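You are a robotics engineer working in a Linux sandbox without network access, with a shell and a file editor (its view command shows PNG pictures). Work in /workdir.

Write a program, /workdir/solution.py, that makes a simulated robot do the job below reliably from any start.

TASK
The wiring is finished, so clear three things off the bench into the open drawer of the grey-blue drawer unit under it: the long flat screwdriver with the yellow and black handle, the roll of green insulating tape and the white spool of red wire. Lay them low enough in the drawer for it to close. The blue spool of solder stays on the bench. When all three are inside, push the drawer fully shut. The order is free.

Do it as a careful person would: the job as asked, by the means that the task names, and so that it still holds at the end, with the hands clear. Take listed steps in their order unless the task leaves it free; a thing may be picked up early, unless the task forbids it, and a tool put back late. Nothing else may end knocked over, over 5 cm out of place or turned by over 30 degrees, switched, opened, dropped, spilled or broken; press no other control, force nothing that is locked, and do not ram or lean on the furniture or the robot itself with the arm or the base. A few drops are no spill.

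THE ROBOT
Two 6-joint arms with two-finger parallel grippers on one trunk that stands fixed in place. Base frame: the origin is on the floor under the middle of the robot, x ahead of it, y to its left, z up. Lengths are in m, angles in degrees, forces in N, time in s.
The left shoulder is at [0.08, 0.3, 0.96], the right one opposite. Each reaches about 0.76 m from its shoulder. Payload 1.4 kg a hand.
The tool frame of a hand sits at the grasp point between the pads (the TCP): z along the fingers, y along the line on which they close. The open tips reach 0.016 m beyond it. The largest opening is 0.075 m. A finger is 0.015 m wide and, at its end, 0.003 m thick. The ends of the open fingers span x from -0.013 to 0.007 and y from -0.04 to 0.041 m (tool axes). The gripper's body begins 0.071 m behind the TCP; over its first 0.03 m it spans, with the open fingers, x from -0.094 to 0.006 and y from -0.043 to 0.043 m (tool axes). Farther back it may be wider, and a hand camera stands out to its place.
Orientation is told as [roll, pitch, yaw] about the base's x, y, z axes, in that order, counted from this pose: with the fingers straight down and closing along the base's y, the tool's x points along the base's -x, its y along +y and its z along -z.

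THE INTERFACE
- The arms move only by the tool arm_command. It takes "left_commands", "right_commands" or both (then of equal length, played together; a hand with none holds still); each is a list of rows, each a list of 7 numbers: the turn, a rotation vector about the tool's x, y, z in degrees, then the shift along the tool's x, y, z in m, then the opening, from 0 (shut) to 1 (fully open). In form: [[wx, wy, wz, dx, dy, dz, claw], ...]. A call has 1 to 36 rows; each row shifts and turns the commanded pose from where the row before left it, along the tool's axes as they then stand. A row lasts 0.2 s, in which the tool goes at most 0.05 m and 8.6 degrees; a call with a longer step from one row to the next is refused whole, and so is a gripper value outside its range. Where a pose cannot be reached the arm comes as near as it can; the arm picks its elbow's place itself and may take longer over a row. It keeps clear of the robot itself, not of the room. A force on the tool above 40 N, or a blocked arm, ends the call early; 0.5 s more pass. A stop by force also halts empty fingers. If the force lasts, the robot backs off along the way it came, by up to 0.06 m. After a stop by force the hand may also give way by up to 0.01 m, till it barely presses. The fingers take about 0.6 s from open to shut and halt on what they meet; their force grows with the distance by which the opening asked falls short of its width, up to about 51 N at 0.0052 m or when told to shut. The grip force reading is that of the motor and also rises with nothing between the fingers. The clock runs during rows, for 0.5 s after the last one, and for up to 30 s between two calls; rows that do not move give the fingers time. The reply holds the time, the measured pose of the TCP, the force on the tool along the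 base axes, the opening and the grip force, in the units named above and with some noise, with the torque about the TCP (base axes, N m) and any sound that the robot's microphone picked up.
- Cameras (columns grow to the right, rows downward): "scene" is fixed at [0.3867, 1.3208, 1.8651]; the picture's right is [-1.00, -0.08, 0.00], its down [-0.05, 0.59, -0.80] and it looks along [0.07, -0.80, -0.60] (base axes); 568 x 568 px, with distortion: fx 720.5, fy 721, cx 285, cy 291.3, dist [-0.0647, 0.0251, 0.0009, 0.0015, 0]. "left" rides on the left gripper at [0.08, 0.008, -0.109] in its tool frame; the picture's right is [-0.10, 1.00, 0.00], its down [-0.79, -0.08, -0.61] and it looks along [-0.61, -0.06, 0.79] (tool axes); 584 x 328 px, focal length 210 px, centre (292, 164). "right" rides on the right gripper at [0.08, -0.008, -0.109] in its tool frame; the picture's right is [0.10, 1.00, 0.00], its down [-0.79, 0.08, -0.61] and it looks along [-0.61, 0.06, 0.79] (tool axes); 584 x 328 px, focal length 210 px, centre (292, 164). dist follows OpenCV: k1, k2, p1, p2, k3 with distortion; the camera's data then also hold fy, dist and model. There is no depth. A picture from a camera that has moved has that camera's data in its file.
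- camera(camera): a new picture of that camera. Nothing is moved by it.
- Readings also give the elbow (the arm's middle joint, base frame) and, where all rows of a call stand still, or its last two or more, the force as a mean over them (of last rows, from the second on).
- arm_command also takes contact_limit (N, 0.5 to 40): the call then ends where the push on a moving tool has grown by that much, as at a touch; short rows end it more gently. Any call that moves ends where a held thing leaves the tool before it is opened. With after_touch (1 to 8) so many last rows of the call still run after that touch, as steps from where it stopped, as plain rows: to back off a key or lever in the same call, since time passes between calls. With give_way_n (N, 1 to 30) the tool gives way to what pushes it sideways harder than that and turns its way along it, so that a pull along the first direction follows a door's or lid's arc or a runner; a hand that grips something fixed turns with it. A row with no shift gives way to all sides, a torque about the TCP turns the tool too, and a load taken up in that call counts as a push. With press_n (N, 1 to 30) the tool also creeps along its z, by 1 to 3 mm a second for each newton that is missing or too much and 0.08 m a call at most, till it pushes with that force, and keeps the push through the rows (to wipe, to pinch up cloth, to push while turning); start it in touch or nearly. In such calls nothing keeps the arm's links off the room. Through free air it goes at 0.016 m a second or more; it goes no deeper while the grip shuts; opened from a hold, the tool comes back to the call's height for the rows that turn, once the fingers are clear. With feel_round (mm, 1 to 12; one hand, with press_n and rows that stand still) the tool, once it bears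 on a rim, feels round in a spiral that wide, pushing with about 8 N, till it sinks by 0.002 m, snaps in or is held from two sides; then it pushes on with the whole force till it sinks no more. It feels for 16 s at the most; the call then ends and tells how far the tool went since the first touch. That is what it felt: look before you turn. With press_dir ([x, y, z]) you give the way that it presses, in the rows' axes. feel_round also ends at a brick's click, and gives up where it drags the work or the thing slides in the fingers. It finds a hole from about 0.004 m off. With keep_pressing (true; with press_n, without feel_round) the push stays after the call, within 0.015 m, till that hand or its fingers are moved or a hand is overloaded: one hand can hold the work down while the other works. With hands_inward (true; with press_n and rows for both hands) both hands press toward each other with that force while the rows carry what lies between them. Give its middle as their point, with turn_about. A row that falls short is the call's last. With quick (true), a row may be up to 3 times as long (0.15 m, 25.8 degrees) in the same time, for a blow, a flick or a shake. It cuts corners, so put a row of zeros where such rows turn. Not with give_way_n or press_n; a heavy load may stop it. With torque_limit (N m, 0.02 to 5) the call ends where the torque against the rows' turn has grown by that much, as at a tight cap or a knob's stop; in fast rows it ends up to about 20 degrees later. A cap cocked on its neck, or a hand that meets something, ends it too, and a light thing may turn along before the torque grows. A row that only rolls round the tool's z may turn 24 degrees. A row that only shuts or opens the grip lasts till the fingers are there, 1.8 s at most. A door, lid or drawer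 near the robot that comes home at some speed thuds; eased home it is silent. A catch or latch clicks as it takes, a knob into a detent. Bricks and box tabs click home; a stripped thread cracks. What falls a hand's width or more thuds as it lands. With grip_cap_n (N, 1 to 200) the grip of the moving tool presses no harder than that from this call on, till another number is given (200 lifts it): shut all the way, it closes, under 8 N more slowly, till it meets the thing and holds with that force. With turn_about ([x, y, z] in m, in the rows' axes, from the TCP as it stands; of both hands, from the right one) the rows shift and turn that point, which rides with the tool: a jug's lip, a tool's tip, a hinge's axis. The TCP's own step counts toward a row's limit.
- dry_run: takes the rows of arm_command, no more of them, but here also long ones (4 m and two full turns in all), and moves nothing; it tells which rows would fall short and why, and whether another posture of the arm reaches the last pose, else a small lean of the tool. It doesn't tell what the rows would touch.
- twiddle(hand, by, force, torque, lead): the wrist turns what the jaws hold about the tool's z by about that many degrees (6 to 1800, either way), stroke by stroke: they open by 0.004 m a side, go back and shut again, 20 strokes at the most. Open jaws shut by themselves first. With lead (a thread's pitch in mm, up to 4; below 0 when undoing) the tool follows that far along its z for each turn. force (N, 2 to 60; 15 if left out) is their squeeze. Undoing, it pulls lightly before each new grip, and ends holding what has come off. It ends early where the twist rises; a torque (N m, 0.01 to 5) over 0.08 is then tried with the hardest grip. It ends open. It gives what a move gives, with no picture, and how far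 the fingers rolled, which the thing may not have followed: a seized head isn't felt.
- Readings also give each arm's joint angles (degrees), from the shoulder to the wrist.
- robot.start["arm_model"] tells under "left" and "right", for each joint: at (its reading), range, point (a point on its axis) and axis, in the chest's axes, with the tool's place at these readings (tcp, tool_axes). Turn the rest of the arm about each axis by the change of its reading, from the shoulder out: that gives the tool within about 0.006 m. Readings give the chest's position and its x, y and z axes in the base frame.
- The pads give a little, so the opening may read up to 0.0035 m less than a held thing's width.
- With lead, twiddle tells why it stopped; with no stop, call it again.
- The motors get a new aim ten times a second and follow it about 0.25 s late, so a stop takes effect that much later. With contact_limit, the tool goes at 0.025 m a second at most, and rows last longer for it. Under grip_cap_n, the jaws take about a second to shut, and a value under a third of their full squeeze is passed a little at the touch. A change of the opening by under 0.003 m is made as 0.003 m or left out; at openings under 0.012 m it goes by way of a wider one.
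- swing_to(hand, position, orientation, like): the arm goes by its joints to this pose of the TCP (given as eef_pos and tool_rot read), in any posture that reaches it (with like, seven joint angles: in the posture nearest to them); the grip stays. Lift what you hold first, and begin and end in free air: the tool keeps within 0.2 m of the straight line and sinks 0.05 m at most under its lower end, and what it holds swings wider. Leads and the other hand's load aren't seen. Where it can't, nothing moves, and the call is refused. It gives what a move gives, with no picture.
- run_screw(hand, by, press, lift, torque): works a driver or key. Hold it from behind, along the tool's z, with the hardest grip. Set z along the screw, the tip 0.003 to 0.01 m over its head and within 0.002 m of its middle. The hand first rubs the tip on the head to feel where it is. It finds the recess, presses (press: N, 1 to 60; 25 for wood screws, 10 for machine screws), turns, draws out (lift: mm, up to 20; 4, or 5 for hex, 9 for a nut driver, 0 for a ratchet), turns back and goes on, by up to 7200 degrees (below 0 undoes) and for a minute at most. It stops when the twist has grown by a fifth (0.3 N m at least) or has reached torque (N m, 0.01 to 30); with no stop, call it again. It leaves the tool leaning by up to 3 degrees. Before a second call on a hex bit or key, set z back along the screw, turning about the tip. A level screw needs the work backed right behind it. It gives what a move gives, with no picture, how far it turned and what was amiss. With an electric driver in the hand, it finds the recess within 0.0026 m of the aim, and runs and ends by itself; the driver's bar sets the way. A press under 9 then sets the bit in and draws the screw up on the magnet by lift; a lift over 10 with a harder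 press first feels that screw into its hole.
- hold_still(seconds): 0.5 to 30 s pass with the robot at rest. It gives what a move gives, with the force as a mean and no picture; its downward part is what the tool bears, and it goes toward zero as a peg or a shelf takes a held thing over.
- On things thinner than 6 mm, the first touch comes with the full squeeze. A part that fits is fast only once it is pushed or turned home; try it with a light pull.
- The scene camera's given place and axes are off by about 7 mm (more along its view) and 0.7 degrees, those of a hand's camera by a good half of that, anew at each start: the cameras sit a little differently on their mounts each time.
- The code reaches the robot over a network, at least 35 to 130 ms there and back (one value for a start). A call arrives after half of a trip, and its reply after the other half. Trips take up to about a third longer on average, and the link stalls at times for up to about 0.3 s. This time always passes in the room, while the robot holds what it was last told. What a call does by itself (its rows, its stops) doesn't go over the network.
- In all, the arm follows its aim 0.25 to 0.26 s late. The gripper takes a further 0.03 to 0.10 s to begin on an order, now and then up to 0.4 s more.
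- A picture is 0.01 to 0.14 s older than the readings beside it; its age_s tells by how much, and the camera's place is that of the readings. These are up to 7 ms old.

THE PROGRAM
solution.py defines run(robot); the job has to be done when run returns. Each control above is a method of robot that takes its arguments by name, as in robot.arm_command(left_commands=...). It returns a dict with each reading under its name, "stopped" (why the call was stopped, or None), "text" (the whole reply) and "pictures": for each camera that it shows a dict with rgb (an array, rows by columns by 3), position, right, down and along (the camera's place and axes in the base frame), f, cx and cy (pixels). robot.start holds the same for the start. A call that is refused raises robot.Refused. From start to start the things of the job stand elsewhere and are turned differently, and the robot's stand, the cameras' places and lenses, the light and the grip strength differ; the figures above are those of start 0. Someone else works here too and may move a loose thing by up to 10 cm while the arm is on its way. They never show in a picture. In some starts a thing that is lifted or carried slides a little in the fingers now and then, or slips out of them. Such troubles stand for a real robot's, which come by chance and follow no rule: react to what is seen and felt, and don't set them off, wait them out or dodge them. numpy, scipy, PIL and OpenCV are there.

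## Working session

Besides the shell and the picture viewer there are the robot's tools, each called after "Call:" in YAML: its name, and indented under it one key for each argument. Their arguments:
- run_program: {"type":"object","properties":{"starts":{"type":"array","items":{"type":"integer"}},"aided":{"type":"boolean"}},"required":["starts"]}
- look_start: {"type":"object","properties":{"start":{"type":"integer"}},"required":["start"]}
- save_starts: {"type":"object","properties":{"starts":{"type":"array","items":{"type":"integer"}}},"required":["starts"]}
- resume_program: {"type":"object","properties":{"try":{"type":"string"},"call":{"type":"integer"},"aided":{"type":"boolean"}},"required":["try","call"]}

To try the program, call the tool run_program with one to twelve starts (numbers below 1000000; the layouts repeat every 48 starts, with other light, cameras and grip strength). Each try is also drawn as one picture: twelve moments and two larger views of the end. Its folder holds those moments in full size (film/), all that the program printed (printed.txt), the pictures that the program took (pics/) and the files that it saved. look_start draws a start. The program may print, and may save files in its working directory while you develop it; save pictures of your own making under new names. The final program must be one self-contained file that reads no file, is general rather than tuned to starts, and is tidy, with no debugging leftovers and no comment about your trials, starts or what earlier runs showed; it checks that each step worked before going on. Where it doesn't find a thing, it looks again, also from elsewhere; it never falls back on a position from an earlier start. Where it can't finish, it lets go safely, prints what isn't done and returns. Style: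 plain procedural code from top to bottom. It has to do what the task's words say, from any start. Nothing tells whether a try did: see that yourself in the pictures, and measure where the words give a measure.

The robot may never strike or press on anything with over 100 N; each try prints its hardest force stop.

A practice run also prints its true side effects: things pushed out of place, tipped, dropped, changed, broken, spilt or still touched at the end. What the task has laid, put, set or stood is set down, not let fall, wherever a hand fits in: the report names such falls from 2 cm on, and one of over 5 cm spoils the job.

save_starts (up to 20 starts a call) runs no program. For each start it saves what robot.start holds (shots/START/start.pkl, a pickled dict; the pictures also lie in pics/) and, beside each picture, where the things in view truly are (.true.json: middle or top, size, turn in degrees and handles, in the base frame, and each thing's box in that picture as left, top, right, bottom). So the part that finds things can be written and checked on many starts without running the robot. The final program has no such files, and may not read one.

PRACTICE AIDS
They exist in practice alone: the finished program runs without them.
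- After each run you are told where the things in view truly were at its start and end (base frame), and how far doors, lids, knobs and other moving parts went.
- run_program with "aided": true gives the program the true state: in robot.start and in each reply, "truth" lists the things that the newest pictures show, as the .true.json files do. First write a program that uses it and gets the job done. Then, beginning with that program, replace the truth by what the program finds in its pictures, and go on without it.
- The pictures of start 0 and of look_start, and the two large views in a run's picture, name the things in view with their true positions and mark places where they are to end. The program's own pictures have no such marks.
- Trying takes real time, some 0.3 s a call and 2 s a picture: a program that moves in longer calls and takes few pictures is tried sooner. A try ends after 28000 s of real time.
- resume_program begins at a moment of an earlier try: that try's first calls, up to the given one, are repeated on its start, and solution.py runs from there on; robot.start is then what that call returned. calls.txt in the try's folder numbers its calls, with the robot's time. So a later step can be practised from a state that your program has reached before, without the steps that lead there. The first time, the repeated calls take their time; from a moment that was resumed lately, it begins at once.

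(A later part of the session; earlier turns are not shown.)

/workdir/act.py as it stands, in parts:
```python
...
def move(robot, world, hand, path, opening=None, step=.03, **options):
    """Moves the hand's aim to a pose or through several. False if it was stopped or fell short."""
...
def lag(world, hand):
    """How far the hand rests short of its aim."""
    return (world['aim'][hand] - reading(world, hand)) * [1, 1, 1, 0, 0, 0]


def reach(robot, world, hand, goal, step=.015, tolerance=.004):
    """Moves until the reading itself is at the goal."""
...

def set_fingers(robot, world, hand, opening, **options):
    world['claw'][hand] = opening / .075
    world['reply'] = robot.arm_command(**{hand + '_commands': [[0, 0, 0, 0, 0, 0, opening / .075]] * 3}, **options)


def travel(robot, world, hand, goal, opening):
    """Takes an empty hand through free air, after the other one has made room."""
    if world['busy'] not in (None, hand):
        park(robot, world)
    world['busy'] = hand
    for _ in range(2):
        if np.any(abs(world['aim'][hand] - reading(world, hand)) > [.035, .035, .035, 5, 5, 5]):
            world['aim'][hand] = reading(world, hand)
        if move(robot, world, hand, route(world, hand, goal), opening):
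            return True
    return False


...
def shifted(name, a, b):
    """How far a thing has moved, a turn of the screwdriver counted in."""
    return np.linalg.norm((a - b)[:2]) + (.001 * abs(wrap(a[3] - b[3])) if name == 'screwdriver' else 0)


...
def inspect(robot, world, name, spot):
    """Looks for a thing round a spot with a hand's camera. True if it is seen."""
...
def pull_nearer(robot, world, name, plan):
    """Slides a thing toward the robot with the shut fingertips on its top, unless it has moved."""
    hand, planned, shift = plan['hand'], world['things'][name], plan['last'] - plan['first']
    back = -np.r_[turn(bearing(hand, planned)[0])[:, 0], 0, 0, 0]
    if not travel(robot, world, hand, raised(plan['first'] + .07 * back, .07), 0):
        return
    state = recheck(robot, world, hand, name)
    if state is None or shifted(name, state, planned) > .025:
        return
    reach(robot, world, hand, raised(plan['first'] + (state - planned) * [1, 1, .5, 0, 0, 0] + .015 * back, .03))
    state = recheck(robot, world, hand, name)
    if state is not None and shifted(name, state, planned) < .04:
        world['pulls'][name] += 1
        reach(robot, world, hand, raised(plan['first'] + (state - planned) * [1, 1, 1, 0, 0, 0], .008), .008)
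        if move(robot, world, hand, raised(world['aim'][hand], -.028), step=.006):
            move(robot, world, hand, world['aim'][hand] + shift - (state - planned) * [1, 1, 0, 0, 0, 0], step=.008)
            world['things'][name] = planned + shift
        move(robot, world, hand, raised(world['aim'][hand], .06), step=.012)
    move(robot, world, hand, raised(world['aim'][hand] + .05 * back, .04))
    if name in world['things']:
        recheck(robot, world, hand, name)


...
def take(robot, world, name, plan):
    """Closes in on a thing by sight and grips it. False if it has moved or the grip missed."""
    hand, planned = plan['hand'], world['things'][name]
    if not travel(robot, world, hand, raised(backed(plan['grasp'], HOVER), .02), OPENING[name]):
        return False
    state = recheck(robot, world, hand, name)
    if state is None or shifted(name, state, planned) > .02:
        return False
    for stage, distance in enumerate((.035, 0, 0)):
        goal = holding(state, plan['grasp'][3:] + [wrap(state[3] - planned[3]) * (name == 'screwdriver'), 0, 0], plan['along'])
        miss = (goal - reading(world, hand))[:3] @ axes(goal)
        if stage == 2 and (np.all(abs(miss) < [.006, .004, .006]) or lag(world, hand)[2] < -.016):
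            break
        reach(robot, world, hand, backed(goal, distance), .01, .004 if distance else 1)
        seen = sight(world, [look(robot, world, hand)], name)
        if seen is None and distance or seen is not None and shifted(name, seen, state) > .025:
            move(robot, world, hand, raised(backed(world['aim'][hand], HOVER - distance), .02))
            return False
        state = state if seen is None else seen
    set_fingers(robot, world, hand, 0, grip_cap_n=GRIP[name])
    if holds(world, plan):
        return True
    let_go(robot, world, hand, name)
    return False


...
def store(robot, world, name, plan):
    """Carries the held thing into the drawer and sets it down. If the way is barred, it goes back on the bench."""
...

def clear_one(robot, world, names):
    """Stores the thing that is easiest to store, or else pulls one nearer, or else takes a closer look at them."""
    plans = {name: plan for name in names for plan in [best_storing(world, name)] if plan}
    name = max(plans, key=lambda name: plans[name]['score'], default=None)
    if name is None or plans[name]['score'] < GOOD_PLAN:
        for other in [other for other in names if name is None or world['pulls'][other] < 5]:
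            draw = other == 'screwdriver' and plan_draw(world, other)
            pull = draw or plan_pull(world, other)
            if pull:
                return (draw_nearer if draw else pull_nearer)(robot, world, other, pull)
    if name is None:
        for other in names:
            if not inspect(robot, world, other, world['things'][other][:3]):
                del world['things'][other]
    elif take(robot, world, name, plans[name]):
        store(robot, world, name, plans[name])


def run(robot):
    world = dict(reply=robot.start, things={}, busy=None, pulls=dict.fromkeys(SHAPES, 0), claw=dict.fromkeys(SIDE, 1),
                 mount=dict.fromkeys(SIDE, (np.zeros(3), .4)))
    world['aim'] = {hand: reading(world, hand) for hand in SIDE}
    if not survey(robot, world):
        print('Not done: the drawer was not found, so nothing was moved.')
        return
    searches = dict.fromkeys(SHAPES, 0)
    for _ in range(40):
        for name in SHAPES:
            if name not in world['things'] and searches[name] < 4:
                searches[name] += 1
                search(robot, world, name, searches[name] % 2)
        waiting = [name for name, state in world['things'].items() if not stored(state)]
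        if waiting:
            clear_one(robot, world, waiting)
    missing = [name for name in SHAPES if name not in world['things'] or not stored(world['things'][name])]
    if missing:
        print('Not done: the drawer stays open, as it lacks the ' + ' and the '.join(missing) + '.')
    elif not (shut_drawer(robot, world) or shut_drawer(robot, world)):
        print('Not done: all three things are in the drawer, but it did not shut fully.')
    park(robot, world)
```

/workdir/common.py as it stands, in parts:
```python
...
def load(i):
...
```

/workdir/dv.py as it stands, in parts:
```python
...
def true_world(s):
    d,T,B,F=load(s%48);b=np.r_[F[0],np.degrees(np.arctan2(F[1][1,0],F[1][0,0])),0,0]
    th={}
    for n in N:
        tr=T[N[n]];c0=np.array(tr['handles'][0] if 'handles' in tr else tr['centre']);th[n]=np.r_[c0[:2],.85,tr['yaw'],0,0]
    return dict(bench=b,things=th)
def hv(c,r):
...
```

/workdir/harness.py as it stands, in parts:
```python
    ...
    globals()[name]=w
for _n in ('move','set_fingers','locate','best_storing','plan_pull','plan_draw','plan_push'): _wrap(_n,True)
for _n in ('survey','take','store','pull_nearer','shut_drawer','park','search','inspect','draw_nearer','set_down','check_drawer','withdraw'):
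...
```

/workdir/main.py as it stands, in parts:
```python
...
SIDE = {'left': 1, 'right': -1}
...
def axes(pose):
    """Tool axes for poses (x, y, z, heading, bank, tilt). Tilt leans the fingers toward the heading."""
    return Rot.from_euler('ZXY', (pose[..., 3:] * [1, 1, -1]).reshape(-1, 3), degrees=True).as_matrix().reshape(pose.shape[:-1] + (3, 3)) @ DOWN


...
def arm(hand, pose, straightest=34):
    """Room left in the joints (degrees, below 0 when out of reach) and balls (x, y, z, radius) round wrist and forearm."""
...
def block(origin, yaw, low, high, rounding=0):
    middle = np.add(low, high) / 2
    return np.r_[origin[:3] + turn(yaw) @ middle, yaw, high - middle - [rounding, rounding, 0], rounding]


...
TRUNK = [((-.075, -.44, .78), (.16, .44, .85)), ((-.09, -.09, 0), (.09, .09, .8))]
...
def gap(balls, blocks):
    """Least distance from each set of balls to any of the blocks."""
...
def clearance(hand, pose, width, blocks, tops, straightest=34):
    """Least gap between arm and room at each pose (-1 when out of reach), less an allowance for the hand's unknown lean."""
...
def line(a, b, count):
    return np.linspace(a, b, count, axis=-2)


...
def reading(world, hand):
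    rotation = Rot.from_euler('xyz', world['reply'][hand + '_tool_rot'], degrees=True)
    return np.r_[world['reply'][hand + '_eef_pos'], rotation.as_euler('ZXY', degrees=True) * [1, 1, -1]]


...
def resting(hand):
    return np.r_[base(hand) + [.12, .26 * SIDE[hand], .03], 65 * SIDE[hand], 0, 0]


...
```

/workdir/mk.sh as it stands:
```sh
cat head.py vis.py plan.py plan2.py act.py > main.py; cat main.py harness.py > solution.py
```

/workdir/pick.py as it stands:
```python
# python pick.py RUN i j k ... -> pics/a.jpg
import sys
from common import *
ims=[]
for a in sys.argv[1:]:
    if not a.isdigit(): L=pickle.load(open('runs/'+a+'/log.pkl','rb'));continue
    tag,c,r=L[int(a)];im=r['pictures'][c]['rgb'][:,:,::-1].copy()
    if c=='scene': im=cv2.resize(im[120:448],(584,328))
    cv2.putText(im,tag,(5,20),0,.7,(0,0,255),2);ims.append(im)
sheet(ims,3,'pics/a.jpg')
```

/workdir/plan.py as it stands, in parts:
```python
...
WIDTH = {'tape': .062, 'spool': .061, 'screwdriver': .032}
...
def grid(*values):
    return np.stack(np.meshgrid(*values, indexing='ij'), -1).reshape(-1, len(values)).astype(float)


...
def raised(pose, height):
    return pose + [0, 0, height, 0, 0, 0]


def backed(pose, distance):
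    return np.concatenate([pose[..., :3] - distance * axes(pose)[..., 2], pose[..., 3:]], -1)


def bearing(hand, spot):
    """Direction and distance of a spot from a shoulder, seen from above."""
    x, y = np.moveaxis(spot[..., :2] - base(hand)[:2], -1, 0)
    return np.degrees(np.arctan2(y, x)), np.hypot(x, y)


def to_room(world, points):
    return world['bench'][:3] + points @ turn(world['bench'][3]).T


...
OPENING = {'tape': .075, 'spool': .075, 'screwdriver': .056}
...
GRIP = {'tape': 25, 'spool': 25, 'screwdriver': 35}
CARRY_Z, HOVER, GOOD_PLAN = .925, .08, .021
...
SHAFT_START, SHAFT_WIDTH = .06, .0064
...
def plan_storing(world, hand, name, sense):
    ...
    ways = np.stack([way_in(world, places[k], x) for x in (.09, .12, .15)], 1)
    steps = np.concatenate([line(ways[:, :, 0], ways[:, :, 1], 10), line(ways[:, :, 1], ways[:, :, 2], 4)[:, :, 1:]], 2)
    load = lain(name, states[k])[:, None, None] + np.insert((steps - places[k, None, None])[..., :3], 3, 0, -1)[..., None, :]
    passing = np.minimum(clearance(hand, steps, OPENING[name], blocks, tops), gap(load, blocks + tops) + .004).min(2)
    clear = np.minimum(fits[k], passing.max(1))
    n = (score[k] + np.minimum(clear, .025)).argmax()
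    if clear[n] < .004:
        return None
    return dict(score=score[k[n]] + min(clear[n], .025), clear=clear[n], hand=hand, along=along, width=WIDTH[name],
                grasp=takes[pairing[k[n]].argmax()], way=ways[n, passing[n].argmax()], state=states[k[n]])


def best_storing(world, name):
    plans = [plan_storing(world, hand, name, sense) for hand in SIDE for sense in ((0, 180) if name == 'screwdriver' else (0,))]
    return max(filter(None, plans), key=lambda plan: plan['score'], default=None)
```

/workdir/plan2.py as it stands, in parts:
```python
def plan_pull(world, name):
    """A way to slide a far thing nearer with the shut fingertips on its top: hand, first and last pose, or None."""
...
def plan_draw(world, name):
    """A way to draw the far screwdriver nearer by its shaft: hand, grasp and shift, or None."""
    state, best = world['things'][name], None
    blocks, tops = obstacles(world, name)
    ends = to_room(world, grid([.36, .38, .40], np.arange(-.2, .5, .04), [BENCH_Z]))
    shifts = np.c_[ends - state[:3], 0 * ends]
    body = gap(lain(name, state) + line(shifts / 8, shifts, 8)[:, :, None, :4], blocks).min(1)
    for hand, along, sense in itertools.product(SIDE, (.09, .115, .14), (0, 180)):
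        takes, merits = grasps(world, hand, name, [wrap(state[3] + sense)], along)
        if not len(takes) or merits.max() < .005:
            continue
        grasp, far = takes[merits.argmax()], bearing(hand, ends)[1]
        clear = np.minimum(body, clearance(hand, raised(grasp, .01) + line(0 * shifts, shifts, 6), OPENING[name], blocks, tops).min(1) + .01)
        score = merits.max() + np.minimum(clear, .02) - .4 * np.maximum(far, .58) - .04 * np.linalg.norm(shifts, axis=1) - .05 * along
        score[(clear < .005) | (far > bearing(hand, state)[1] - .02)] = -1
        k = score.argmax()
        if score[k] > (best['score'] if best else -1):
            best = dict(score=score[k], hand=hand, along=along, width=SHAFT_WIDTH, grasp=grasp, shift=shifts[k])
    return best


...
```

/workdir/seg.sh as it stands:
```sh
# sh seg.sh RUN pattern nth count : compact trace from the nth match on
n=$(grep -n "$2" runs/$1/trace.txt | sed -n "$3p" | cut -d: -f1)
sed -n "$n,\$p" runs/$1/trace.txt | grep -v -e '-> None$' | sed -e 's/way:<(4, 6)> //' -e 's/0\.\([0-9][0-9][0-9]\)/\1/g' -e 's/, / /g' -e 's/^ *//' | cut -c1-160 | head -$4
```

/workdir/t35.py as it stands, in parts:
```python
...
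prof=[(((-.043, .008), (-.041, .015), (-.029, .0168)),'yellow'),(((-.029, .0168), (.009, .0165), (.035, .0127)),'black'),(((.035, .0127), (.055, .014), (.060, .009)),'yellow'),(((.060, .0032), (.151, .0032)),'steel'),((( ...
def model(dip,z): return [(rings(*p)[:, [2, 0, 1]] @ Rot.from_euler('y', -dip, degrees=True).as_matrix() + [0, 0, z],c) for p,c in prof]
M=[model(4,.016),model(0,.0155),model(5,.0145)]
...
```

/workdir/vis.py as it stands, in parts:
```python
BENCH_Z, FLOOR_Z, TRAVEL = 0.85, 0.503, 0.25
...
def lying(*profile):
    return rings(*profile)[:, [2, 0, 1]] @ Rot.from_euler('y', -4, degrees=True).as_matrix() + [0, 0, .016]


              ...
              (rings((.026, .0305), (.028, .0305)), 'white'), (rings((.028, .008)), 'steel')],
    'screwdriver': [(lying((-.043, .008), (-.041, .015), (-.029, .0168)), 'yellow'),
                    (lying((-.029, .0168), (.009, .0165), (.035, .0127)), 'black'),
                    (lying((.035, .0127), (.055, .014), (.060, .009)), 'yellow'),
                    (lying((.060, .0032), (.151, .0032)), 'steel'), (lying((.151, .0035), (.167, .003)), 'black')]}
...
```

```bash
cd /workdir; sed -i 's/^def model(dip,z): return \[(rings(\*p)/def model(dip,z,k): return [(rings(*[(a,r*k if r>.005 else r) for a,r in p])/; s/^M=.*/M=[model(4,.016,1),model(1,.015,1),model(1,.015,.96),model(1,.015,.92),model(2.5,.015,.94)]/' t35.py; python t35.py 0 & python t35.py 1; wait; python - <<'EOF'
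import pickle,numpy as np,collections
R=np.array(pickle.load(open('along0.pkl','rb'))+pickle.load(open('along1.pkl','rb')));R=R[R[:,5]>.4]
for lv,ml in (('level',R[:,1]>.861),('dipped',R[:,1]<=.861)):
  for lab,m in (('tip far',R[:,0]>.2),('tip',(R[:,0]<=.2)&(R[:,0]>0)),('butt',R[:,0]<=0)):
    X=R[m&ml]
    e=X[:,3::3];z=X[:,4::3];f=X[:,5::3];o=f'{lv[:3]} {lab:7}'
    for k in range(5):
        o+=f' | {np.percentile(e[:,k]*1000,[5,50,95]).round().astype(int)} z{np.median(z[:,k])*1000:.0f} {f[:,k].mean():.2f}'
    print(o)
EOF
```

```text
lev tip far | [-40 -20   3] z0 0.60 | [-33 -14   6] z-0 0.60 | [-24  -8  12] z0 0.61 | [-19  -4  18] z1 0.62 | [-23 -10  11] z1 0.62
lev tip     | [-16  -7   3] z2 0.68 | [-12  -4   5] z2 0.68 | [-10  -3   6] z4 0.68 | [-9 -1  8] z5 0.64 | [-11  -4   6] z5 0.66
lev butt    | [-7 -5  3] z2 0.79 | [-5 -1  6] z3 0.80 | [-7 -2  4] z5 0.79 | [-10  -4   2] z7 0.76 | [-9 -4  1] z6 0.79
dip tip far | [-32 -18  -6] z0 0.64 | [-14 -10   5] z-0 0.64 | [-7 -1  7] z0 0.65 | [-6  2 10] z1 0.65 | [-18  -4   4] z1 0.64
dip tip     | [-8 -2  2] z3 0.81 | [-6  1  5] z4 0.81 | [-5  1  7] z6 0.80 | [-6  2  8] z8 0.78 | [-7  1  5] z7 0.79
dip butt    | [-6  5  8] z-3 0.80 | [-1  8 13] z-3 0.81 | [-2  7 13] z-2 0.82 | [-2  5 12] z-1 0.81 | [-4  5 10] z-1 0.82
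```

```bash
cd /workdir; python - <<'EOF'
def sub(f,*pairs):
    s=open(f).read()
    for a,b in pairs:
        assert a in s,(f,a)
        s=s.replace(a,b)
    open(f,'w').write(s)
sub('vis.py',("Rot.from_euler('y', -4, degrees=True).as_matrix() + [0, 0, .016]","Rot.from_euler('y', -1.5, degrees=True).as_matrix() + [0, 0, .0165]"),
 ("(-.041, .015), (-.029, .0168)","(-.041, .0146), (-.029, .0163)"),("(-.029, .0168), (.009, .0165), (.035, .0127)","(-.029, .0163), (.009, .016), (.035, .0123)"),("(.035, .0127), (.055, .014)","(.035, .0123), (.055, .0136)"))
sub('plan2.py',("""    ends = to_room(world, grid([.36, .38, .40], np.arange(-.2, .5, .04), [BENCH_Z]))
""","""    overhang = max(-np.cos(np.radians(state[3] - world['bench'][3])), 0)
    ends = to_room(world, grid(.32 + .04 * overhang + np.arange(4) * .02, np.arange(-.2, .5, .04), [BENCH_Z]))
"""),("score[(clear < .005) | (far > bearing(hand, state)[1] - .02)] = -1","score[(clear < .005) | (far > bearing(hand, state)[1] - .02) | (np.linalg.norm(shifts, axis=1) > .25)] = -1"))
sub('plan.py',("key=lambda plan: plan['score'], default=None)","key=lambda plan: plan['score'] + .003 * (plan['hand'] == world['busy']), default=None)"))
s=open('act.py').read()
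a=s.index("def set_fingers");b=s.index("def travel");s=s[:a]+s[b:]
a=s.index("def clear_one");b=s.index("def run(")
s=s[:a]+'''def clear_one(robot, world, names):
    """Stores the thing that is easiest to store, or else brings one nearer, or else takes a closer look at them."""
    plans = {name: plan for name in names for plan in [best_storing(world, name)] if plan}
    merits = {name: plan['score'] + .002 * world['pulls'][name] for name, plan in plans.items()}
    name = max(merits, key=merits.get, default=None)
    if name is None or merits[name] < GOOD_PLAN:
        for other in sorted(names, key=lambda other: world['pulls'][other] // 4):
            ways = [plan for plan in (other == 'screwdriver' and plan_draw(world, other), plan_pull(world, other)) if plan]
            if ways:
                world['pulls'][other] += 1
                plan = max(ways, key=lambda plan: plan['hand'] == world['busy'])
                return (draw_nearer if 'grasp' in plan else pull_nearer)(robot, world, other, plan)
    if name is None:
        for other in names:
            if not inspect(robot, world, other, world['things'][other][:3]):
                del world['things'][other]
    elif take(robot, world, name, plans[name]):
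        store(robot, world, name, plans[name])


'''+s[b:]
open('act.py','w').write(s)
sub('act.py',("""    set_fingers(robot, world, hand, 0, grip_cap_n=GRIP[name])
""","""    if lag(world, hand)[2] < -.017:
        move(robot, world, hand, raised(world['aim'][hand], -.015 - lag(world, hand)[2]))
    move(robot, world, hand, world['aim'][hand], 0, grip_cap_n=GRIP[name])
"""),("""        world['pulls'][name] += 1
        reach(""","        reach("),("""        world['pulls'][name] += 1
        eased""","        eased"),("shifted(name, state, planned) > .025:\n        return\n","shifted(name, state, planned) > .035:\n        return\n"),
("if state is not None and shifted(name, state, planned) < .04:","if state is not None and shifted(name, state, planned) < .045:"),
("raised(backed(plan['grasp'], HOVER), .02), OPENING[name]):","raised(backed(plan['grasp'], HOVER), .02), plan['opening']):"))
sub('plan.py',("along=along, width=WIDTH[name],","along=along, width=WIDTH[name], opening=OPENING[name],"))
sub('plan2.py',("width=SHAFT_WIDTH,","width=SHAFT_WIDTH, opening=.044,"))
sub('harness.py',("for _n in ('move','set_fingers',","for _n in ('move',"))
sub('dv.py',("return dict(bench=b,things=th)","return dict(bench=b,things=th,busy=None)"))
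EOF
sh mk.sh; sed -i 's/g=gap(lain(n,st),obstacles(dict(bench=w\[.bench.\],things={}))\[0\])/B=lain(n,st);B[4:,3]=np.minimum(B[4:,3],.004 if n[1]=="c" else 1);g=gap(B,obstacles(dict(bench=w["bench"],things={}))[0])/' summ.py; python summ.py 016 | grep -o 'sc z[^,]*' | paste - - - - - - - - - -; sh seg.sh 016_start66 "^take screwdriver" 1 40 | grep -v picture
```

```text
sc z518 gap9	sc z510 gap25	sc z857 gap-72	sc z510 gap-1	sc z518 gap30	sc z513 gap9	sc z518 gap12	sc z518 gap26	sc z518 gap27	sc z518 gap34
take screwdriver {score:024 clear:013 hand:left along:012 width:032 grasp:[634 249 869 -72 25 15] state:[479 -101 503 70 0 -0]}
#93 t163.7 l move [597 259 959 -72 25 15] off [1 -2 4] [0 1 1] F[-7 1 -3] w56.2 g0 elb63
see screwdriver ([630 242 847 108 1 0],899) err [3 -1 -3] 3 tilt173
#95 t165.8 l move [608 261 892 -72 25 15] off [1 -4 7] [0 1 0] F[-1 -1 2] w56.2 g0 elb70
see screwdriver ([629 244 848 109 1 0],858) err [2 1 -2] 4 tilt173
#97 t167.4 l move [623 260 860 -71 25 15] off [-7 -3 19] [0 0 0] F[-12 1 5] w56.3 g1 elb68
see screwdriver ([629 244 847 108 1 0],827) err [2 1 -3] 3 tilt173
#99 t169.6 l set_ [623 260 860 -71 25 15] off [1 -3 17] [0 1 1] F[-7 0 3] w33.0 g35 elb68
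-> True
store screwdriver {score:024 clear:013 hand:left along:012 width:032 grasp:[634 249 869 -72 25 15] state:[479 -101 503 70 0 -0]}
#100 t171.8 l move [609 261 945 -71 26 16] off [-3 -2 -16] [-1 -2 -1] F[0 0 -3] w33.0 g35 elb62
#101 t177.1 l move [374 -090 925 -110 30 15] off [-1 0 -12] [0 -2 -1] F[5 -6 -1] w32.9 g36 elb89
#102 t180.3 l move [374 -090 615 -110 30 15] off [-5 1 -1] [0 -1 0] F[-3 4 4] w32.9 g35 elb95
#103 t182.7 l move [484 -088 563 -110 30 15] off [-1 -1 2] [0 0 0] F[-4 5 3] w32.5 g33 elb61
set_down left screwdriver [484 -088 522 -110 30 15]
#104 t183.4 l move [485 -087 555 -110 30 15] off [-2 -2 1] [0 0 0] F[-6 6 6] w32.5 g32 elb58
#105 t184.7 l move [485 -087 540 -110 30 15] off [-1 -3 3] [0 0 0] F[-5 4 4] w32.5 g33 elb55
#106 t185.4 l move [485 -087 535 -110 30 15] off [-1 -3 2] [0 0 0] F[-6 5 5] w32.5 g32 elb53
#107 t186.2 l move [485 -087 530 -110 30 15] off [-1 -3 3] [0 0 0] F[-8 8 8] w32.5 g32 elb51
#108 t187.0 l move [485 -087 525 -110 30 15] off [1 -5 6] [0 0 0] F[-5 3 5] w32.4 g32 elb50
#109 t187.8 l move [485 -087 520 -110 30 15] off [4 -7 10] [0 0 0] F[-6 6 8] w32.4 g32 elb48
#110 t189.4 l move [485 -087 528 -110 30 15] off [9 -10 7] [1 2 1] F[6 -7 -6] w46.3 g0 elb50
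#111 t191.4 l move [479 -081 580 -110 30 15] off [-3 2 -8] [0 -1 -1] F[3 -4 -4] w46.4 g0 elb67
#113 t193.7 l move [374 -090 615 -110 30 15] off [-1 3 -6] [-1 -1 -1] F[3 -3 -5] w46.4 g0 elb94
see screwdriver ([492 -112 503 69 2 -1],914) err [-3 -10 0] 3 tilt173
see screwdriver ([484 -106 504 71 1 1],972) err [-11 -4 1] 5 tilt173
#115 t196.8 l move [374 -090 925 -110 30 15] off [1 1 -9] [-1 -1 0] F[0 3 -3] w46.4 g0 elb90
shut_drawer 
plan_push  -> {score:039 clear:019 room:15.078 hand:right above:[287 -224 932 91 -15 0] start:[287 -224 557 91 -15 0] first:[322 -223 557 91 -15 0] last:[565 -2
park 
#117 t205.9 l move [180 560 990 65 0 0] off [1 -2 0] [-1 0 0] F[-3 -6 -4] w0.0 g24 elb89
#118 t211.8 r move [287 -224 932 91 -15 0] off [-5 -4 -4] [0 0 0] F[-3 -4 -3] w0.0 g11 elb131
#119 t215.0 r move [287 -224 557 91 -15 0] off [-2 0 0] [0 0 0] F[0 1 3] w0.0 g12 elb136
#120 t215.8 r move [289 -224 557 91 -15 0] off [-1 1 0] [0 0 0] F[0 1 2] w0.0 g11 elb136
#121 t217.4 r move [322 -223 557 91 -15 0] off [-17 -7 -6] [0 3 -1] F[-3 1 -1] w0.0 g12 elb131
```

Call:
run_program:
  starts: [64,58,98,100,108,110,127,135]
  aided: true

```text
start 64: the program ran to its end; ended at 245 s after 144 calls; force stops 0; side effects: none; picture: runs/017_start64/film.png
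truly, at the start (base frame, m): flat screwdriver middle [0.665, -0.082, 0.865], turned 119.0 degrees; second drawer inside top [0.548, -0.12, 0.503], turned -90.0 degrees; insulating tape middle [0.727, 0.213, 0.859], turned -84.0 degrees; spool of red wire middle [0.547, -0.309, 0.864], turned 169.0 degrees; second drawer middle [0.491, -0.12, 0.511], slid to 0.25 (shut 0.0, open 0.395); new brass piezo disc middle [0.805, 0.12, 0.85], turned -90.0 degrees
truly, at the end (base frame, m): insulating tape middle [0.676, -0.015, 0.512], turned -172.0 degrees; spool of red wire middle [0.677, -0.229, 0.517], turned 82.0 degrees; second drawer middle [0.741, -0.12, 0.511], slid to -0.0 (shut 0.0, open 0.395)
truly, parts that move: second drawer slides from 0 (shut) to 395 (open) mm: 250 at the start, -0 to 250 on the way, -0 at the end; glue gun trigger turns from 0 (shut) to 24 (open) degrees: -0 at the start, -0 to -0 on the way, -0 at the end; top drawer slides from 0 (shut) to 395 (open) mm: 0 at the start, 0 to 0 on the way, 0 at the end; third drawer slides from 0 (shut) to 395 (open) mm: 0 at the start, 0 to 0 on the way, 0 at the end; bottom drawer slides from 0 (shut) to 395 (open) mm: 0 at the start, 0 to 0 on the way, 0 at the end; amplifier power key slides from 0 (shut) to 1 (open) mm: -0 at the start, -0 to -0 on the way, -0 at the end; amplifier gain knob turns from 0 (shut) to 270 (open) degrees: 0 at the start, 0 to 0 on the way, 0 at the end

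start 58: the program ran to its end; ended at 256 s after 156 calls; force stops 0; side effects: none; picture: runs/017_start58/film.png
truly, at the start (base frame, m): flat screwdriver middle [0.729, -0.006, 0.865], turned 93.0 degrees; second drawer inside top [0.548, -0.07, 0.503], turned -90.0 degrees; insulating tape middle [0.689, 0.332, 0.859], turned 8.0 degrees; spool of red wire middle [0.619, -0.213, 0.864], turned 93.0 degrees; second drawer middle [0.491, -0.07, 0.511], slid to 0.25 (shut 0.0, open 0.395); new brass piezo disc middle [0.805, 0.17, 0.85], turned -90.0 degrees
truly, at the end (base frame, m): insulating tape middle [0.679, 0.03, 0.512], turned -85.0 degrees; spool of red wire middle [0.68, -0.176, 0.517], turned 168.0 degrees; second drawer middle [0.741, -0.07, 0.511], slid to -0.0 (shut 0.0, open 0.395)
truly, parts that move: second drawer slides from 0 (shut) to 395 (open) mm: 250 at the start, 0 to 250 on the way, -0 at the end; glue gun trigger turns from 0 (shut) to 24 (open) degrees: -0 at the start, -0 to -0 on the way, -0 at the end; top drawer slides from 0 (shut) to 395 (open) mm: 0 at the start, 0 to 0 on the way, 0 at the end; amplifier power key slides from 0 (shut) to 1 (open) mm: -0 at the start, -0 to -0 on the way, -0 at the end; third drawer slides from 0 (shut) to 395 (open) mm: 0 at the start, 0 to 0 on the way, 0 at the end; bottom drawer slides from 0 (shut) to 395 (open) mm: 0 at the start, 0 to 0 on the way, 0 at the end; amplifier gain knob turns from 0 (shut) to 270 (open) degrees: 0 at the start, 0 to 0 on the way, 0 at the end

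start 98: the program ran to its end; ended at 278 s after 160 calls; force stops 0; side effects: none; picture: runs/017_start98/film.png
truly, at the start (base frame, m): flat screwdriver middle [0.691, -0.023, 0.865], turned 62.0 degrees; second drawer inside top [0.548, -0.07, 0.503], turned -90.0 degrees; insulating tape middle [0.563, 0.109, 0.859], turned 138.0 degrees; spool of red wire middle [0.566, -0.129, 0.864], turned -170.0 degrees; second drawer middle [0.491, -0.07, 0.511], slid to 0.25 (shut 0.0, open 0.395); new brass piezo disc middle [0.805, 0.17, 0.85], turned -90.0 degrees
truly, at the end (base frame, m): spool of red wire middle [0.677, -0.192, 0.517], turned -98.0 degrees; second drawer middle [0.741, -0.07, 0.511], slid to -0.0 (shut 0.0, open 0.395)
truly, parts that move: second drawer slides from 0 (shut) to 395 (open) mm: 250 at the start, -0 to 250.4 on the way, -0 at the end; top drawer slides from 0 (shut) to 395 (open) mm: 0 at the start, 0 to 0 on the way, 0 at the end; third drawer slides from 0 (shut) to 395 (open) mm: 0 at the start, 0 to 0 on the way, 0 at the end; bottom drawer slides from 0 (shut) to 395 (open) mm: 0 at the start, 0 to 0 on the way, 0 at the end; glue gun trigger turns from 0 (shut) to 24 (open) degrees: -0 at the start, -0 to -0 on the way, -0 at the end; amplifier gain knob turns from 0 (shut) to 270 (open) degrees: 0 at the start, 0 to 0 on the way, 0 at the end

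start 100: the program ran to its end; ended at 225 s after 130 calls; force stops 0; side effects: none; picture: runs/017_start100/film.png
truly, at the start (base frame, m): flat screwdriver middle [0.713, -0.076, 0.865], turned 5.0 degrees; second drawer inside top [0.598, -0.02, 0.503], turned -90.0 degrees; insulating tape middle [0.734, 0.237, 0.859], turned 52.0 degrees; spool of red wire middle [0.64, -0.263, 0.864], turned 147.0 degrees; second drawer middle [0.541, -0.02, 0.511], slid to 0.25 (shut 0.0, open 0.395)
truly, at the end (base frame, m): insulating tape middle [0.717, 0.094, 0.512], turned -23.0 degrees; spool of red wire middle [0.721, -0.12, 0.517], turned -124.0 degrees; second drawer middle [0.791, -0.02, 0.511], slid to -0.0 (shut 0.0, open 0.395)
truly, parts that move: second drawer slides from 0 (shut) to 395 (open) mm: 250 at the start, 0 to 250 on the way, -0 at the end; glue gun trigger turns from 0 (shut) to 24 (open) degrees: -0 at the start, -0 to -0 on the way, -0 at the end; top drawer slides from 0 (shut) to 395 (open) mm: 0 at the start, 0 to 0 on the way, 0 at the end; third drawer slides from 0 (shut) to 395 (open) mm: 0 at the start, 0 to 0 on the way, 0 at the end; bottom drawer slides from 0 (shut) to 395 (open) mm: 0 at the start, 0 to 0 on the way, 0 at the end; amplifier gain knob turns from 0 (shut) to 270 (open) degrees: 0 at the start, 0 to 0 on the way, 0 at the end

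start 108: the program ran to its end; ended at 219 s after 139 calls; force stops 0; side effects: none; picture: runs/017_start108/film.png
truly, at the start (base frame, m): flat screwdriver middle [0.592, 0.051, 0.865], turned 136.0 degrees; second drawer inside top [0.548, -0.07, 0.503], turned -90.0 degrees; insulating tape middle [0.56, 0.3, 0.859], turned 45.0 degrees; spool of red wire middle [0.562, -0.231, 0.864], turned 133.0 degrees; second drawer middle [0.491, -0.07, 0.511], slid to 0.25 (shut 0.0, open 0.395); new brass piezo disc middle [0.805, 0.17, 0.85], turned -90.0 degrees
truly, at the end (base frame, m): flat screwdriver middle [0.697, -0.019, 0.518], turned 64.0 degrees; spool of red wire middle [0.672, -0.168, 0.517], turned -142.0 degrees; second drawer middle [0.741, -0.07, 0.511], slid to -0.0 (shut 0.0, open 0.395)
truly, parts that move: second drawer slides from 0 (shut) to 395 (open) mm: 250 at the start, 0 to 250 on the way, -0 at the end; top drawer slides from 0 (shut) to 395 (open) mm: 0 at the start, 0 to 0 on the way, 0 at the end; third drawer slides from 0 (shut) to 395 (open) mm: 0 at the start, 0 to 0 on the way, 0 at the end; bottom drawer slides from 0 (shut) to 395 (open) mm: 0 at the start, 0 to 0 on the way, 0 at the end; amplifier gain knob turns from 0 (shut) to 270 (open) degrees: 0 at the start, 0 to 0 on the way, 0 at the end

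start 110: the program ran to its end; ended at 200 s after 115 calls; force stops 0; side effects: none; picture: runs/017_start110/film.png
truly, at the start (base frame, m): flat screwdriver middle [0.64, -0.064, 0.865], turned -48.0 degrees; second drawer inside top [0.498, -0.07, 0.503], turned -90.0 degrees; insulating tape middle [0.511, 0.091, 0.859], turned -168.0 degrees; spool of red wire middle [0.583, -0.218, 0.864], turned -19.0 degrees; second drawer middle [0.441, -0.07, 0.511], slid to 0.25 (shut 0.0, open 0.395); new brass piezo disc middle [0.755, 0.17, 0.85], turned -90.0 degrees
truly, at the end (base frame, m): flat screwdriver middle [0.399, -0.039, 0.518], turned 69.0 degrees; second drawer inside top [0.499, -0.07, 0.503], turned -90.0 degrees; insulating tape middle [0.351, 0.028, 0.512], turned 129.0 degrees; spool of red wire middle [0.363, -0.189, 0.517], turned 58.0 degrees; second drawer middle [0.442, -0.07, 0.511], slid to 0.249 (shut 0.0, open 0.395)
truly, parts that move: second drawer slides from 0 (shut) to 395 (open) mm: 250 at the start, 249 to 250 on the way, 249 at the end; top drawer slides from 0 (shut) to 395 (open) mm: 0 at the start, 0 to 0 on the way, 0 at the end; third drawer slides from 0 (shut) to 395 (open) mm: 0 at the start, 0 to 0 on the way, 0 at the end; glue gun trigger turns from 0 (shut) to 24 (open) degrees: -0 at the start, -0 to -0 on the way, -0 at the end; amplifier power key slides from 0 (shut) to 1 (open) mm: -0 at the start, -0 to -0 on the way, -0 at the end; amplifier gain knob turns from 0 (shut) to 270 (open) degrees: 0 at the start, 0 to 0 on the way, 0 at the end
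Not done: all three things are in the drawer, but it did not shut fully.

start 127: the program ran to its end; ended at 244 s after 134 calls; force stops 0; side effects: none; picture: runs/017_start127/film.png
truly, at the start (base frame, m): flat screwdriver middle [0.678, -0.045, 0.865], turned -87.0 degrees; second drawer inside top [0.548, -0.07, 0.503], turned -90.0 degrees; insulating tape middle [0.581, 0.266, 0.859], turned 79.0 degrees; spool of red wire middle [0.62, -0.254, 0.864], turned -54.0 degrees; second drawer middle [0.491, -0.07, 0.511], slid to 0.25 (shut 0.0, open 0.395); new brass piezo disc middle [0.805, 0.17, 0.85], turned -90.0 degrees
truly, at the end (base frame, m): flat screwdriver middle [0.731, -0.118, 0.518], turned -80.0 degrees; insulating tape middle [0.678, 0.025, 0.512], turned -25.0 degrees; spool of red wire middle [0.681, -0.183, 0.517], turned 30.0 degrees; second drawer middle [0.741, -0.07, 0.511], slid to -0.0 (shut 0.0, open 0.395)
truly, parts that move: second drawer slides from 0 (shut) to 395 (open) mm: 250 at the start, 0 to 250 on the way, -0 at the end; top drawer slides from 0 (shut) to 395 (open) mm: 0 at the start, 0 to 0 on the way, 0 at the end; third drawer slides from 0 (shut) to 395 (open) mm: 0 at the start, 0 to 0 on the way, 0 at the end; bottom drawer slides from 0 (shut) to 395 (open) mm: 0 at the start, 0 to 0 on the way, 0 at the end; glue gun trigger turns from 0 (shut) to 24 (open) degrees: -0 at the start, -0 to -0 on the way, -0 at the end; amplifier gain knob turns from 0 (shut) to 270 (open) degrees: 0 at the start, 0 to 0 on the way, 0 at the end

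start 135: the program ran to its end; ended at 261 s after 167 calls; force stops 0; side effects: none; picture: runs/017_start135/film.png
truly, at the start (base frame, m): flat screwdriver middle [0.679, 0.105, 0.865], turned 74.0 degrees; second drawer inside top [0.548, -0.02, 0.503], turned -90.0 degrees; insulating tape middle [0.548, 0.3, 0.859], turned -171.0 degrees; spool of red wire middle [0.733, -0.214, 0.864], turned -79.0 degrees; second drawer middle [0.491, -0.02, 0.511], slid to 0.25 (shut 0.0, open 0.395); new brass piezo disc middle [0.805, 0.22, 0.85], turned -90.0 degrees
truly, at the end (base frame, m): flat screwdriver middle [0.739, -0.051, 0.518], turned -70.0 degrees; second drawer inside top [0.798, -0.02, 0.503], turned -90.0 degrees; insulating tape middle [0.665, 0.084, 0.512], turned 101.0 degrees; spool of red wire middle [0.672, -0.116, 0.517], turned 17.0 degrees; second drawer middle [0.741, -0.02, 0.511], slid to -0.0 (shut 0.0, open 0.395)
truly, parts that move: second drawer slides from 0 (shut) to 395 (open) mm: 250 at the start, 0 to 250 on the way, -0 at the end; top drawer slides from 0 (shut) to 395 (open) mm: 0 at the start, 0 to 0 on the way, 0 at the end; third drawer slides from 0 (shut) to 395 (open) mm: 0 at the start, 0 to 0 on the way, 0 at the end; bottom drawer slides from 0 (shut) to 395 (open) mm: 0 at the start, 0 to 0 on the way, 0 at the end; glue gun trigger turns from 0 (shut) to 24 (open) degrees: -0 at the start, -0 to -0 on the way, -0 at the end; fume fan switch turns from -12 (shut) to 12 (open) degrees: -12 at the start, -12 to -12 on the way, -12 at the end; amplifier gain knob turns from 0 (shut) to 270 (open) degrees: 0 at the start, 0 to 0 on the way, 0 at the end
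```

```bash
cd /workdir; python summ.py 017 | cut -c1-230; sh seg.sh 017_start110 "^shut_drawer" 1 14 | cut -c1-260; grep plan_push runs/017_start110/trace.txt | head -1
```

```text
58 Tsp Ssp Pta Tta Sta Psc Psc Psc Tsc Ssc Dc | ta z512 gap34, sp z517 gap28, sc z518 gap32, bench 4,-3,-0
64 Tsp Ssp Pta Tta Sta Psc Psc Tsc Ssc Dc | ta z512 gap29, sp z517 gap25, sc z510 gap18, bench -2,-8,1
98 Tta Sta Tsp Ssp ?sp Psc Psc Tsc Ssc Dc | ta z512 gap43, sp z517 gap12, sc z515 gap36, bench -5,-7,0
100 Tsp Ssp Pta Tta Sta Psc Tsc Ssc Dc | ta z512 gap22, sp z517 gap34, sc z518 gap20, bench -7,9,-1
108 Tta Sta Tta Sta Tsp Ssp Tsc Ssc Tsc Ssc Dc | ta z512 gap33, sp z517 gap36, sc z518 gap17, bench -5,5,-0
      Sta #24 >> ['stopped in row 7 (left hand): the held thing left the tool; the commanded pose is now the measured one']
      Ssc #90 >> ['stopped in row 7 (left hand): the held thing left the tool; the commanded pose is now the measured one']
110 Tta Sta Tspx Tsp Ssp Psc Tsc Ssc Dx Dx | ta z512 gap25, sp z517 gap16, sc z518 gap34, bench -15,-8,-0
      D #108 >> ["left hand out of reach, approached as far as the arm can: row 11 (row 11: the arm would meet the robot's body; shor
      D #109 >> ["left hand out of reach, approached as far as the arm can: row 1 (row 1: the arm would meet the robot's body; short 
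      D #112 >> ["left hand out of reach, approached as far as the arm can: row 11 (row 11: the arm would meet the robot's body; shor
      D #113 >> ["left hand out of reach, approached as far as the arm can: row 1 (row 1: the arm would meet the robot's body; short 
127 Tta Sta Tsp Ssp ?sp Psc Tsc Ssc Dc | ta z512 gap40, sp z517 gap22, sc z518 gap10, bench -2,-13,-0
135 Ttax Tta Sta Psp Psp Tsp Ssp Psc Psc Tsc Ssc~32.3>0.0 Tsc Ssc Dc | ta z512 gap30, sp z517 gap39, sc z518 gap33, bench -5,-3,0
      Ssc #118 >> ['stopped in row 7 (left hand): the held thing left the tool; the commanded pose is now the measured one']
shut_drawer 
plan_push  -> {score:021 clear:003 room:16.380 hand:left above:[216 066 932 -90 0 15] start:[216 066 557 -90 0 15] first:[251 066 557 -90 0 15] last:[488 066 55
park 
#106 t174.4 r move [180 -560 990 -65 0 0] off [1 2 1] [1 0 0] F[-2 4 -3] w0.0 g23 elb88
#107 t180.4 l move [216 066 932 -90 0 15] off [-2 4 -1] [0 0 0] F[-2 4 -2] w0.0 g36 elb116
#108 >> ["left hand out of reach approached as far as the arm can: row 11 (row 11: the arm would meet the robot's body; short by 027 m and 0.0 degrees)"]
#108 t183.2 l move [213 066 641 -90 -0 15] off [0 0 0] [0 0 0] F[-2 2 4] w0.0 g36 elb135 STOPPED
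#109 >> ["left hand out of reach approached as far as the arm can: row 1 (row 1: the arm would meet the robot's body; short by 017 m and 0.0 degrees)"]
#109 t183.9 l move [213 066 641 -90 -0 15] off [0 0 0] [0 0 0] F[-2 1 3] w0.0 g36 elb135 STOPPED
#110 t186.5 l move [216 066 932 -90 0 15] off [1 2 -9] [0 0 -1] F[0 0 -2] w0.0 g36 elb116
-> False
shut_drawer 
plan_push  -> {score:021 clear:003 room:16.380 hand:left above:[216 066 932 -90 0 15] start:[216 066 557 -90 0 15] first:[251 066 557 -90 0 15] last:[488 066 55
#111 t187.6 l move [216 066 932 -90 0 15] off [1 1 -9] [0 0 -1] F[1 1 -1] w0.0 g36 elb116
  plan_push  -> {score:0.021 clear:0.003 room:16.380 hand:left above:[0.216 0.066 0.932 -90 0 15] start:[0.216 0.066 0.557 -90 0 15] first:[0.251 0.066 0.557 -90 0 15] last:[0.488 0.066 0.551 -90 55 15]} (0.3s)
```

```bash
cd /workdir; grep -l "robot's body" runs/*/trace.txt; sh seg.sh 017_start98 "set_down right spool" 1 70 | grep -e see -e picture -e inspect -e search | head -14;  sh seg.sh 017_start127 "set_down right spool" 1 70 | grep -e see -e picture -e inspect -e search | head -14; sh seg.sh 016_start78 "^pull_nearer spool" 1 30 | grep -e see -e picture -e inspect -e search
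```

```text
runs/017_start110/trace.txt
#61 picture 13 right
#63 picture 14 right
see spool ([417 -196 503 95 1 -0],378) err [-8 -4 0]
search spool 1
#66 picture 15 scene
inspect spool [0.67 -015 0.85]
#69 picture 16 right
inspect spool [669 265 0.85]
#74 picture 17 left
inspect spool [671 -275 0.85]
#79 picture 18 right
inspect spool [451 -156 503]
#84 picture 19 left
see spool ([429 -196 493 -0 0 -1],708) err [4 -4 -10]
#58 picture 13 right
#60 picture 14 right
see spool ([426 -189 494 91 -1 -2],355) err [-3 -6 -9]
search spool 1
#63 picture 15 scene
inspect spool [673 -024 0.85]
#66 picture 16 right
inspect spool [674 256 0.85]
#71 picture 17 left
inspect spool [673 -284 0.85]
#76 picture 18 right
inspect spool [453 -163 503]
#81 picture 19 left
see spool ([425 -192 499 3 4 0],718) err [-4 -9 -4]
#52 picture 13 right
see spool ([819 -261 870 -18 -2 6],764) err [5 -10 20]
#54 picture 14 right
see spool ([812 -259 877 -3 -1 7],857) err [-2 -8 27]
#60 picture 15 right
search spool 1
#62 picture 16 scene
see spool ([731 -239 850 -6 -0 0],963) err [21 9 0]
#64 picture 17 right
see screwdriver ([740 -037 851 -146 -2 3],627) err [31 14 1] -4
#66 picture 18 right
```

```bash
cd /workdir; python pick.py 017_start98 13 14 017_start127 13 14 016_start78 14 15
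```

```text
(no output)
```

View /workdir/pics/a.jpg

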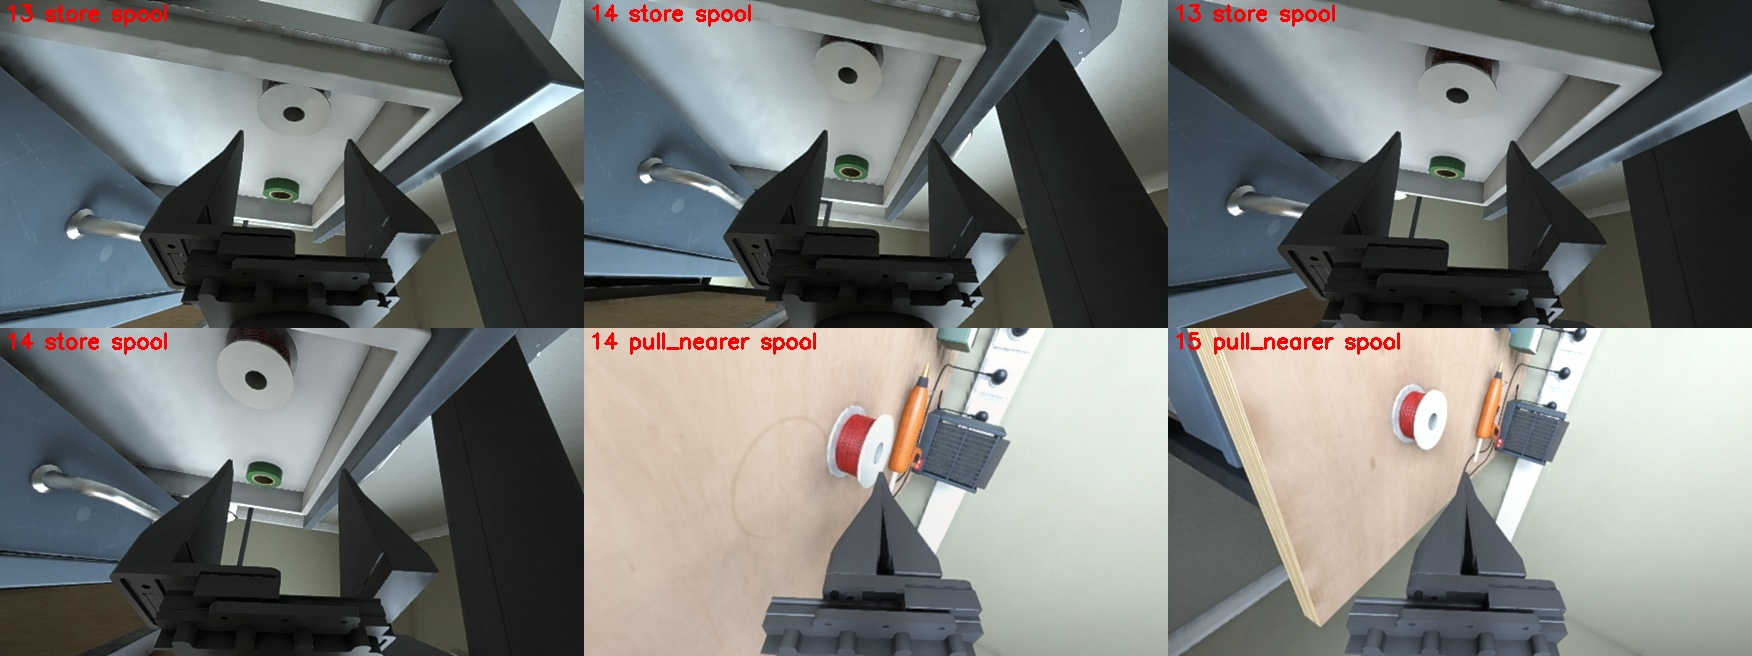

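```bash
cd /workdir; cp main.py solution.py; cat >> solution.py <<'EOF'


def run(robot):
    world = dict(reply=robot.start, things={}, busy=None, claw=dict.fromkeys(SIDE, 1))
    world['aim'] = {hand: reading(world, hand) for hand in SIDE}
    hand = 'left'
    move(robot, world, 'right', [raised(world['aim']['right'], .08), resting('right')], 0)
    move(robot, world, hand, [raised(world['aim'][hand], .08), [.27, .1, .95, -60, 0, 0]], 0)
    out = []
    for y, heading, bank, tilt in [(.066,-90,0,15),(.066,-90,0,0),(.066,-90,0,30),(.0,-90,0,15),(.14,-90,0,15),(.066,-105,0,15),(.066,-75,0,15),(.066,-90,-10,15),(.066,-90,15,15),(.066,-120,0,15),(-.05,-100,0,30),(.03,-45,0,15),(.1,0,0,10)]:
        lo, hi = .12, .32
        for _ in range(6):
            x = (lo + hi) / 2
            poses = np.array([world['aim'][hand], [.27, y, .93, heading, bank, tilt], [x, y, .93, heading, bank, tilt], [x, y, .8, heading, bank, tilt], [x, y, .68, heading, bank, tilt], [x, y, .557, heading, bank, tilt]])
            R = axes(poses)
            rows = np.c_[Rot.from_matrix(R[:-1].transpose(0, 2, 1) @ R[1:]).as_rotvec(degrees=True), np.einsum('nij,ni->nj', R[:-1], np.diff(poses[:, :3], axis=0)), np.zeros(5)]
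            t = robot.dry_run(left_commands=rows.tolist())['text']
            if 'short by' in t: lo = x; why = t
            else: hi = x
        out.append((y, heading, bank, tilt, hi, why))
    import pickle; pickle.dump(out, open('guard.pkl', 'wb'))
EOF
```

```text
(no output)
```

Call:
run_program:
  starts: [110]
  aided: true

```text
start 110: the program ran to its end; ended at 10 s after 80 calls; force stops 0; side effects: none; picture: runs/018_start110/film.png
truly, at the start (base frame, m): flat screwdriver middle [0.64, -0.064, 0.865], turned -48.0 degrees; second drawer inside top [0.498, -0.07, 0.503], turned -90.0 degrees; insulating tape middle [0.511, 0.091, 0.859], turned -168.0 degrees; spool of red wire middle [0.583, -0.218, 0.864], turned -19.0 degrees; second drawer middle [0.441, -0.07, 0.511], slid to 0.25 (shut 0.0, open 0.395); new brass piezo disc middle [0.755, 0.17, 0.85], turned -90.0 degrees
truly, at the end (base frame, m): flat screwdriver middle [0.64, -0.064, 0.865], turned -48.0 degrees; second drawer inside top [0.498, -0.07, 0.503], turned -90.0 degrees; insulating tape middle [0.511, 0.091, 0.859], turned -168.0 degrees; spool of red wire middle [0.583, -0.218, 0.864], turned -19.0 degrees; second drawer middle [0.441, -0.07, 0.511], slid to 0.25 (shut 0.0, open 0.395)
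truly, parts that move: second drawer slides from 0 (shut) to 395 (open) mm: 250 at the start, 250 to 250 on the way, 250 at the end
```

```bash
cd /workdir; sh mk.sh; python - <<'EOF'
from dv import *
B=[block(np.zeros(3),0,*b) for b in TRUNK]
for y,h,b,t,x,why in pickle.load(open('runs/018_start110/guard.pkl','rb')):
    P=line(np.array([x,y,.93,h,b,t]),np.array([x,y,.557,h,b,t]),20)
    c=[clearance('left',P,0,[k],[k]) for k in B];room,links=arm('left',P)
    g=gap(links[:,:,None],B[:1]);i=np.unravel_index(g.argmin(),g.shape)
    print(y,h,b,t,f'x {x:.3f} slab {c[0].min()*1000:.0f} z{P[c[0].argmin(),2]:.2f} link{i[1]} {g.min()*1000:.0f} col {c[1].min()*1000:.0f} room {room.min():.0f}',why[why.find('(row'):][:70].replace('\n',' '))
EOF
```

```text
0.066 -90 0 15 x 0.223 slab 10 z0.73 link4 12 col 80 room 23 (row 5: the arm would meet the robot's body; short by 0.063 m and 0.0 
0.066 -90 0 0 x 0.214 slab 1 z0.75 link4 7 col 71 room 17 (row 5: the arm would meet the robot's body; short by 0.079 m and 0.0 
0.066 -90 0 30 x 0.232 slab 11 z0.62 link3 11 col 88 room 12 (row 5: the arm would meet the robot's body; short by 0.077 m and 0.0 
0.0 -90 0 15 x 0.223 slab 8 z0.56 link4 8 col 80 room 29 (row 5: the arm would meet the robot's body; short by 0.055 m and 0.0 
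0.14 -90 0 15 x 0.223 slab 10 z0.73 link3 11 col 80 room 9 (row 5: the arm would meet the robot's body; short by 0.065 m and 0.0 
0.066 -105 0 15 x 0.226 slab 0 z0.73 link4 17 col 70 room 24 (row 4: the arm would meet the robot's body; short by 0.086 m and 0.0 
0.066 -75 0 15 x 0.223 slab 1 z0.75 link3 11 col 80 room 22 (row 5: the arm would meet the robot's body; short by 0.073 m and 0.0 
0.066 -90 -10 15 x 0.192 slab -4 z0.75 link4 14 col 66 room 24 (row 4: the arm would meet the robot's body; short by 0.113 m and 0.0 
0.066 -90 15 15 x 0.273 slab 11 z0.60 link3 11 col 81 room 21 (row 5: the arm would meet the robot's body; short by 0.076 m and 0.0 
0.066 -120 0 15 x 0.239 slab 3 z0.73 link4 30 col 73 room 23 (row 4: the arm would meet the robot's body; short by 0.06 m and 0.0 d
-0.05 -100 0 30 x 0.220 slab 3 z0.73 link4 7 col 73 room 35 (row 5: the arm would meet the robot's body; short by 0.074 m and 0.0 
0.03 -45 0 15 x 0.258 slab -16 z0.75 link4 38 col 56 room 31 (row 4: the arm would meet the robot's body; short by 0.089 m and 0.0 
0.1 0 0 10 x 0.289 slab -10 z0.73 link4 87 col 60 room 24 (row 4: the arm would meet the robot's body; short by 0.074 m and 0.0 
```

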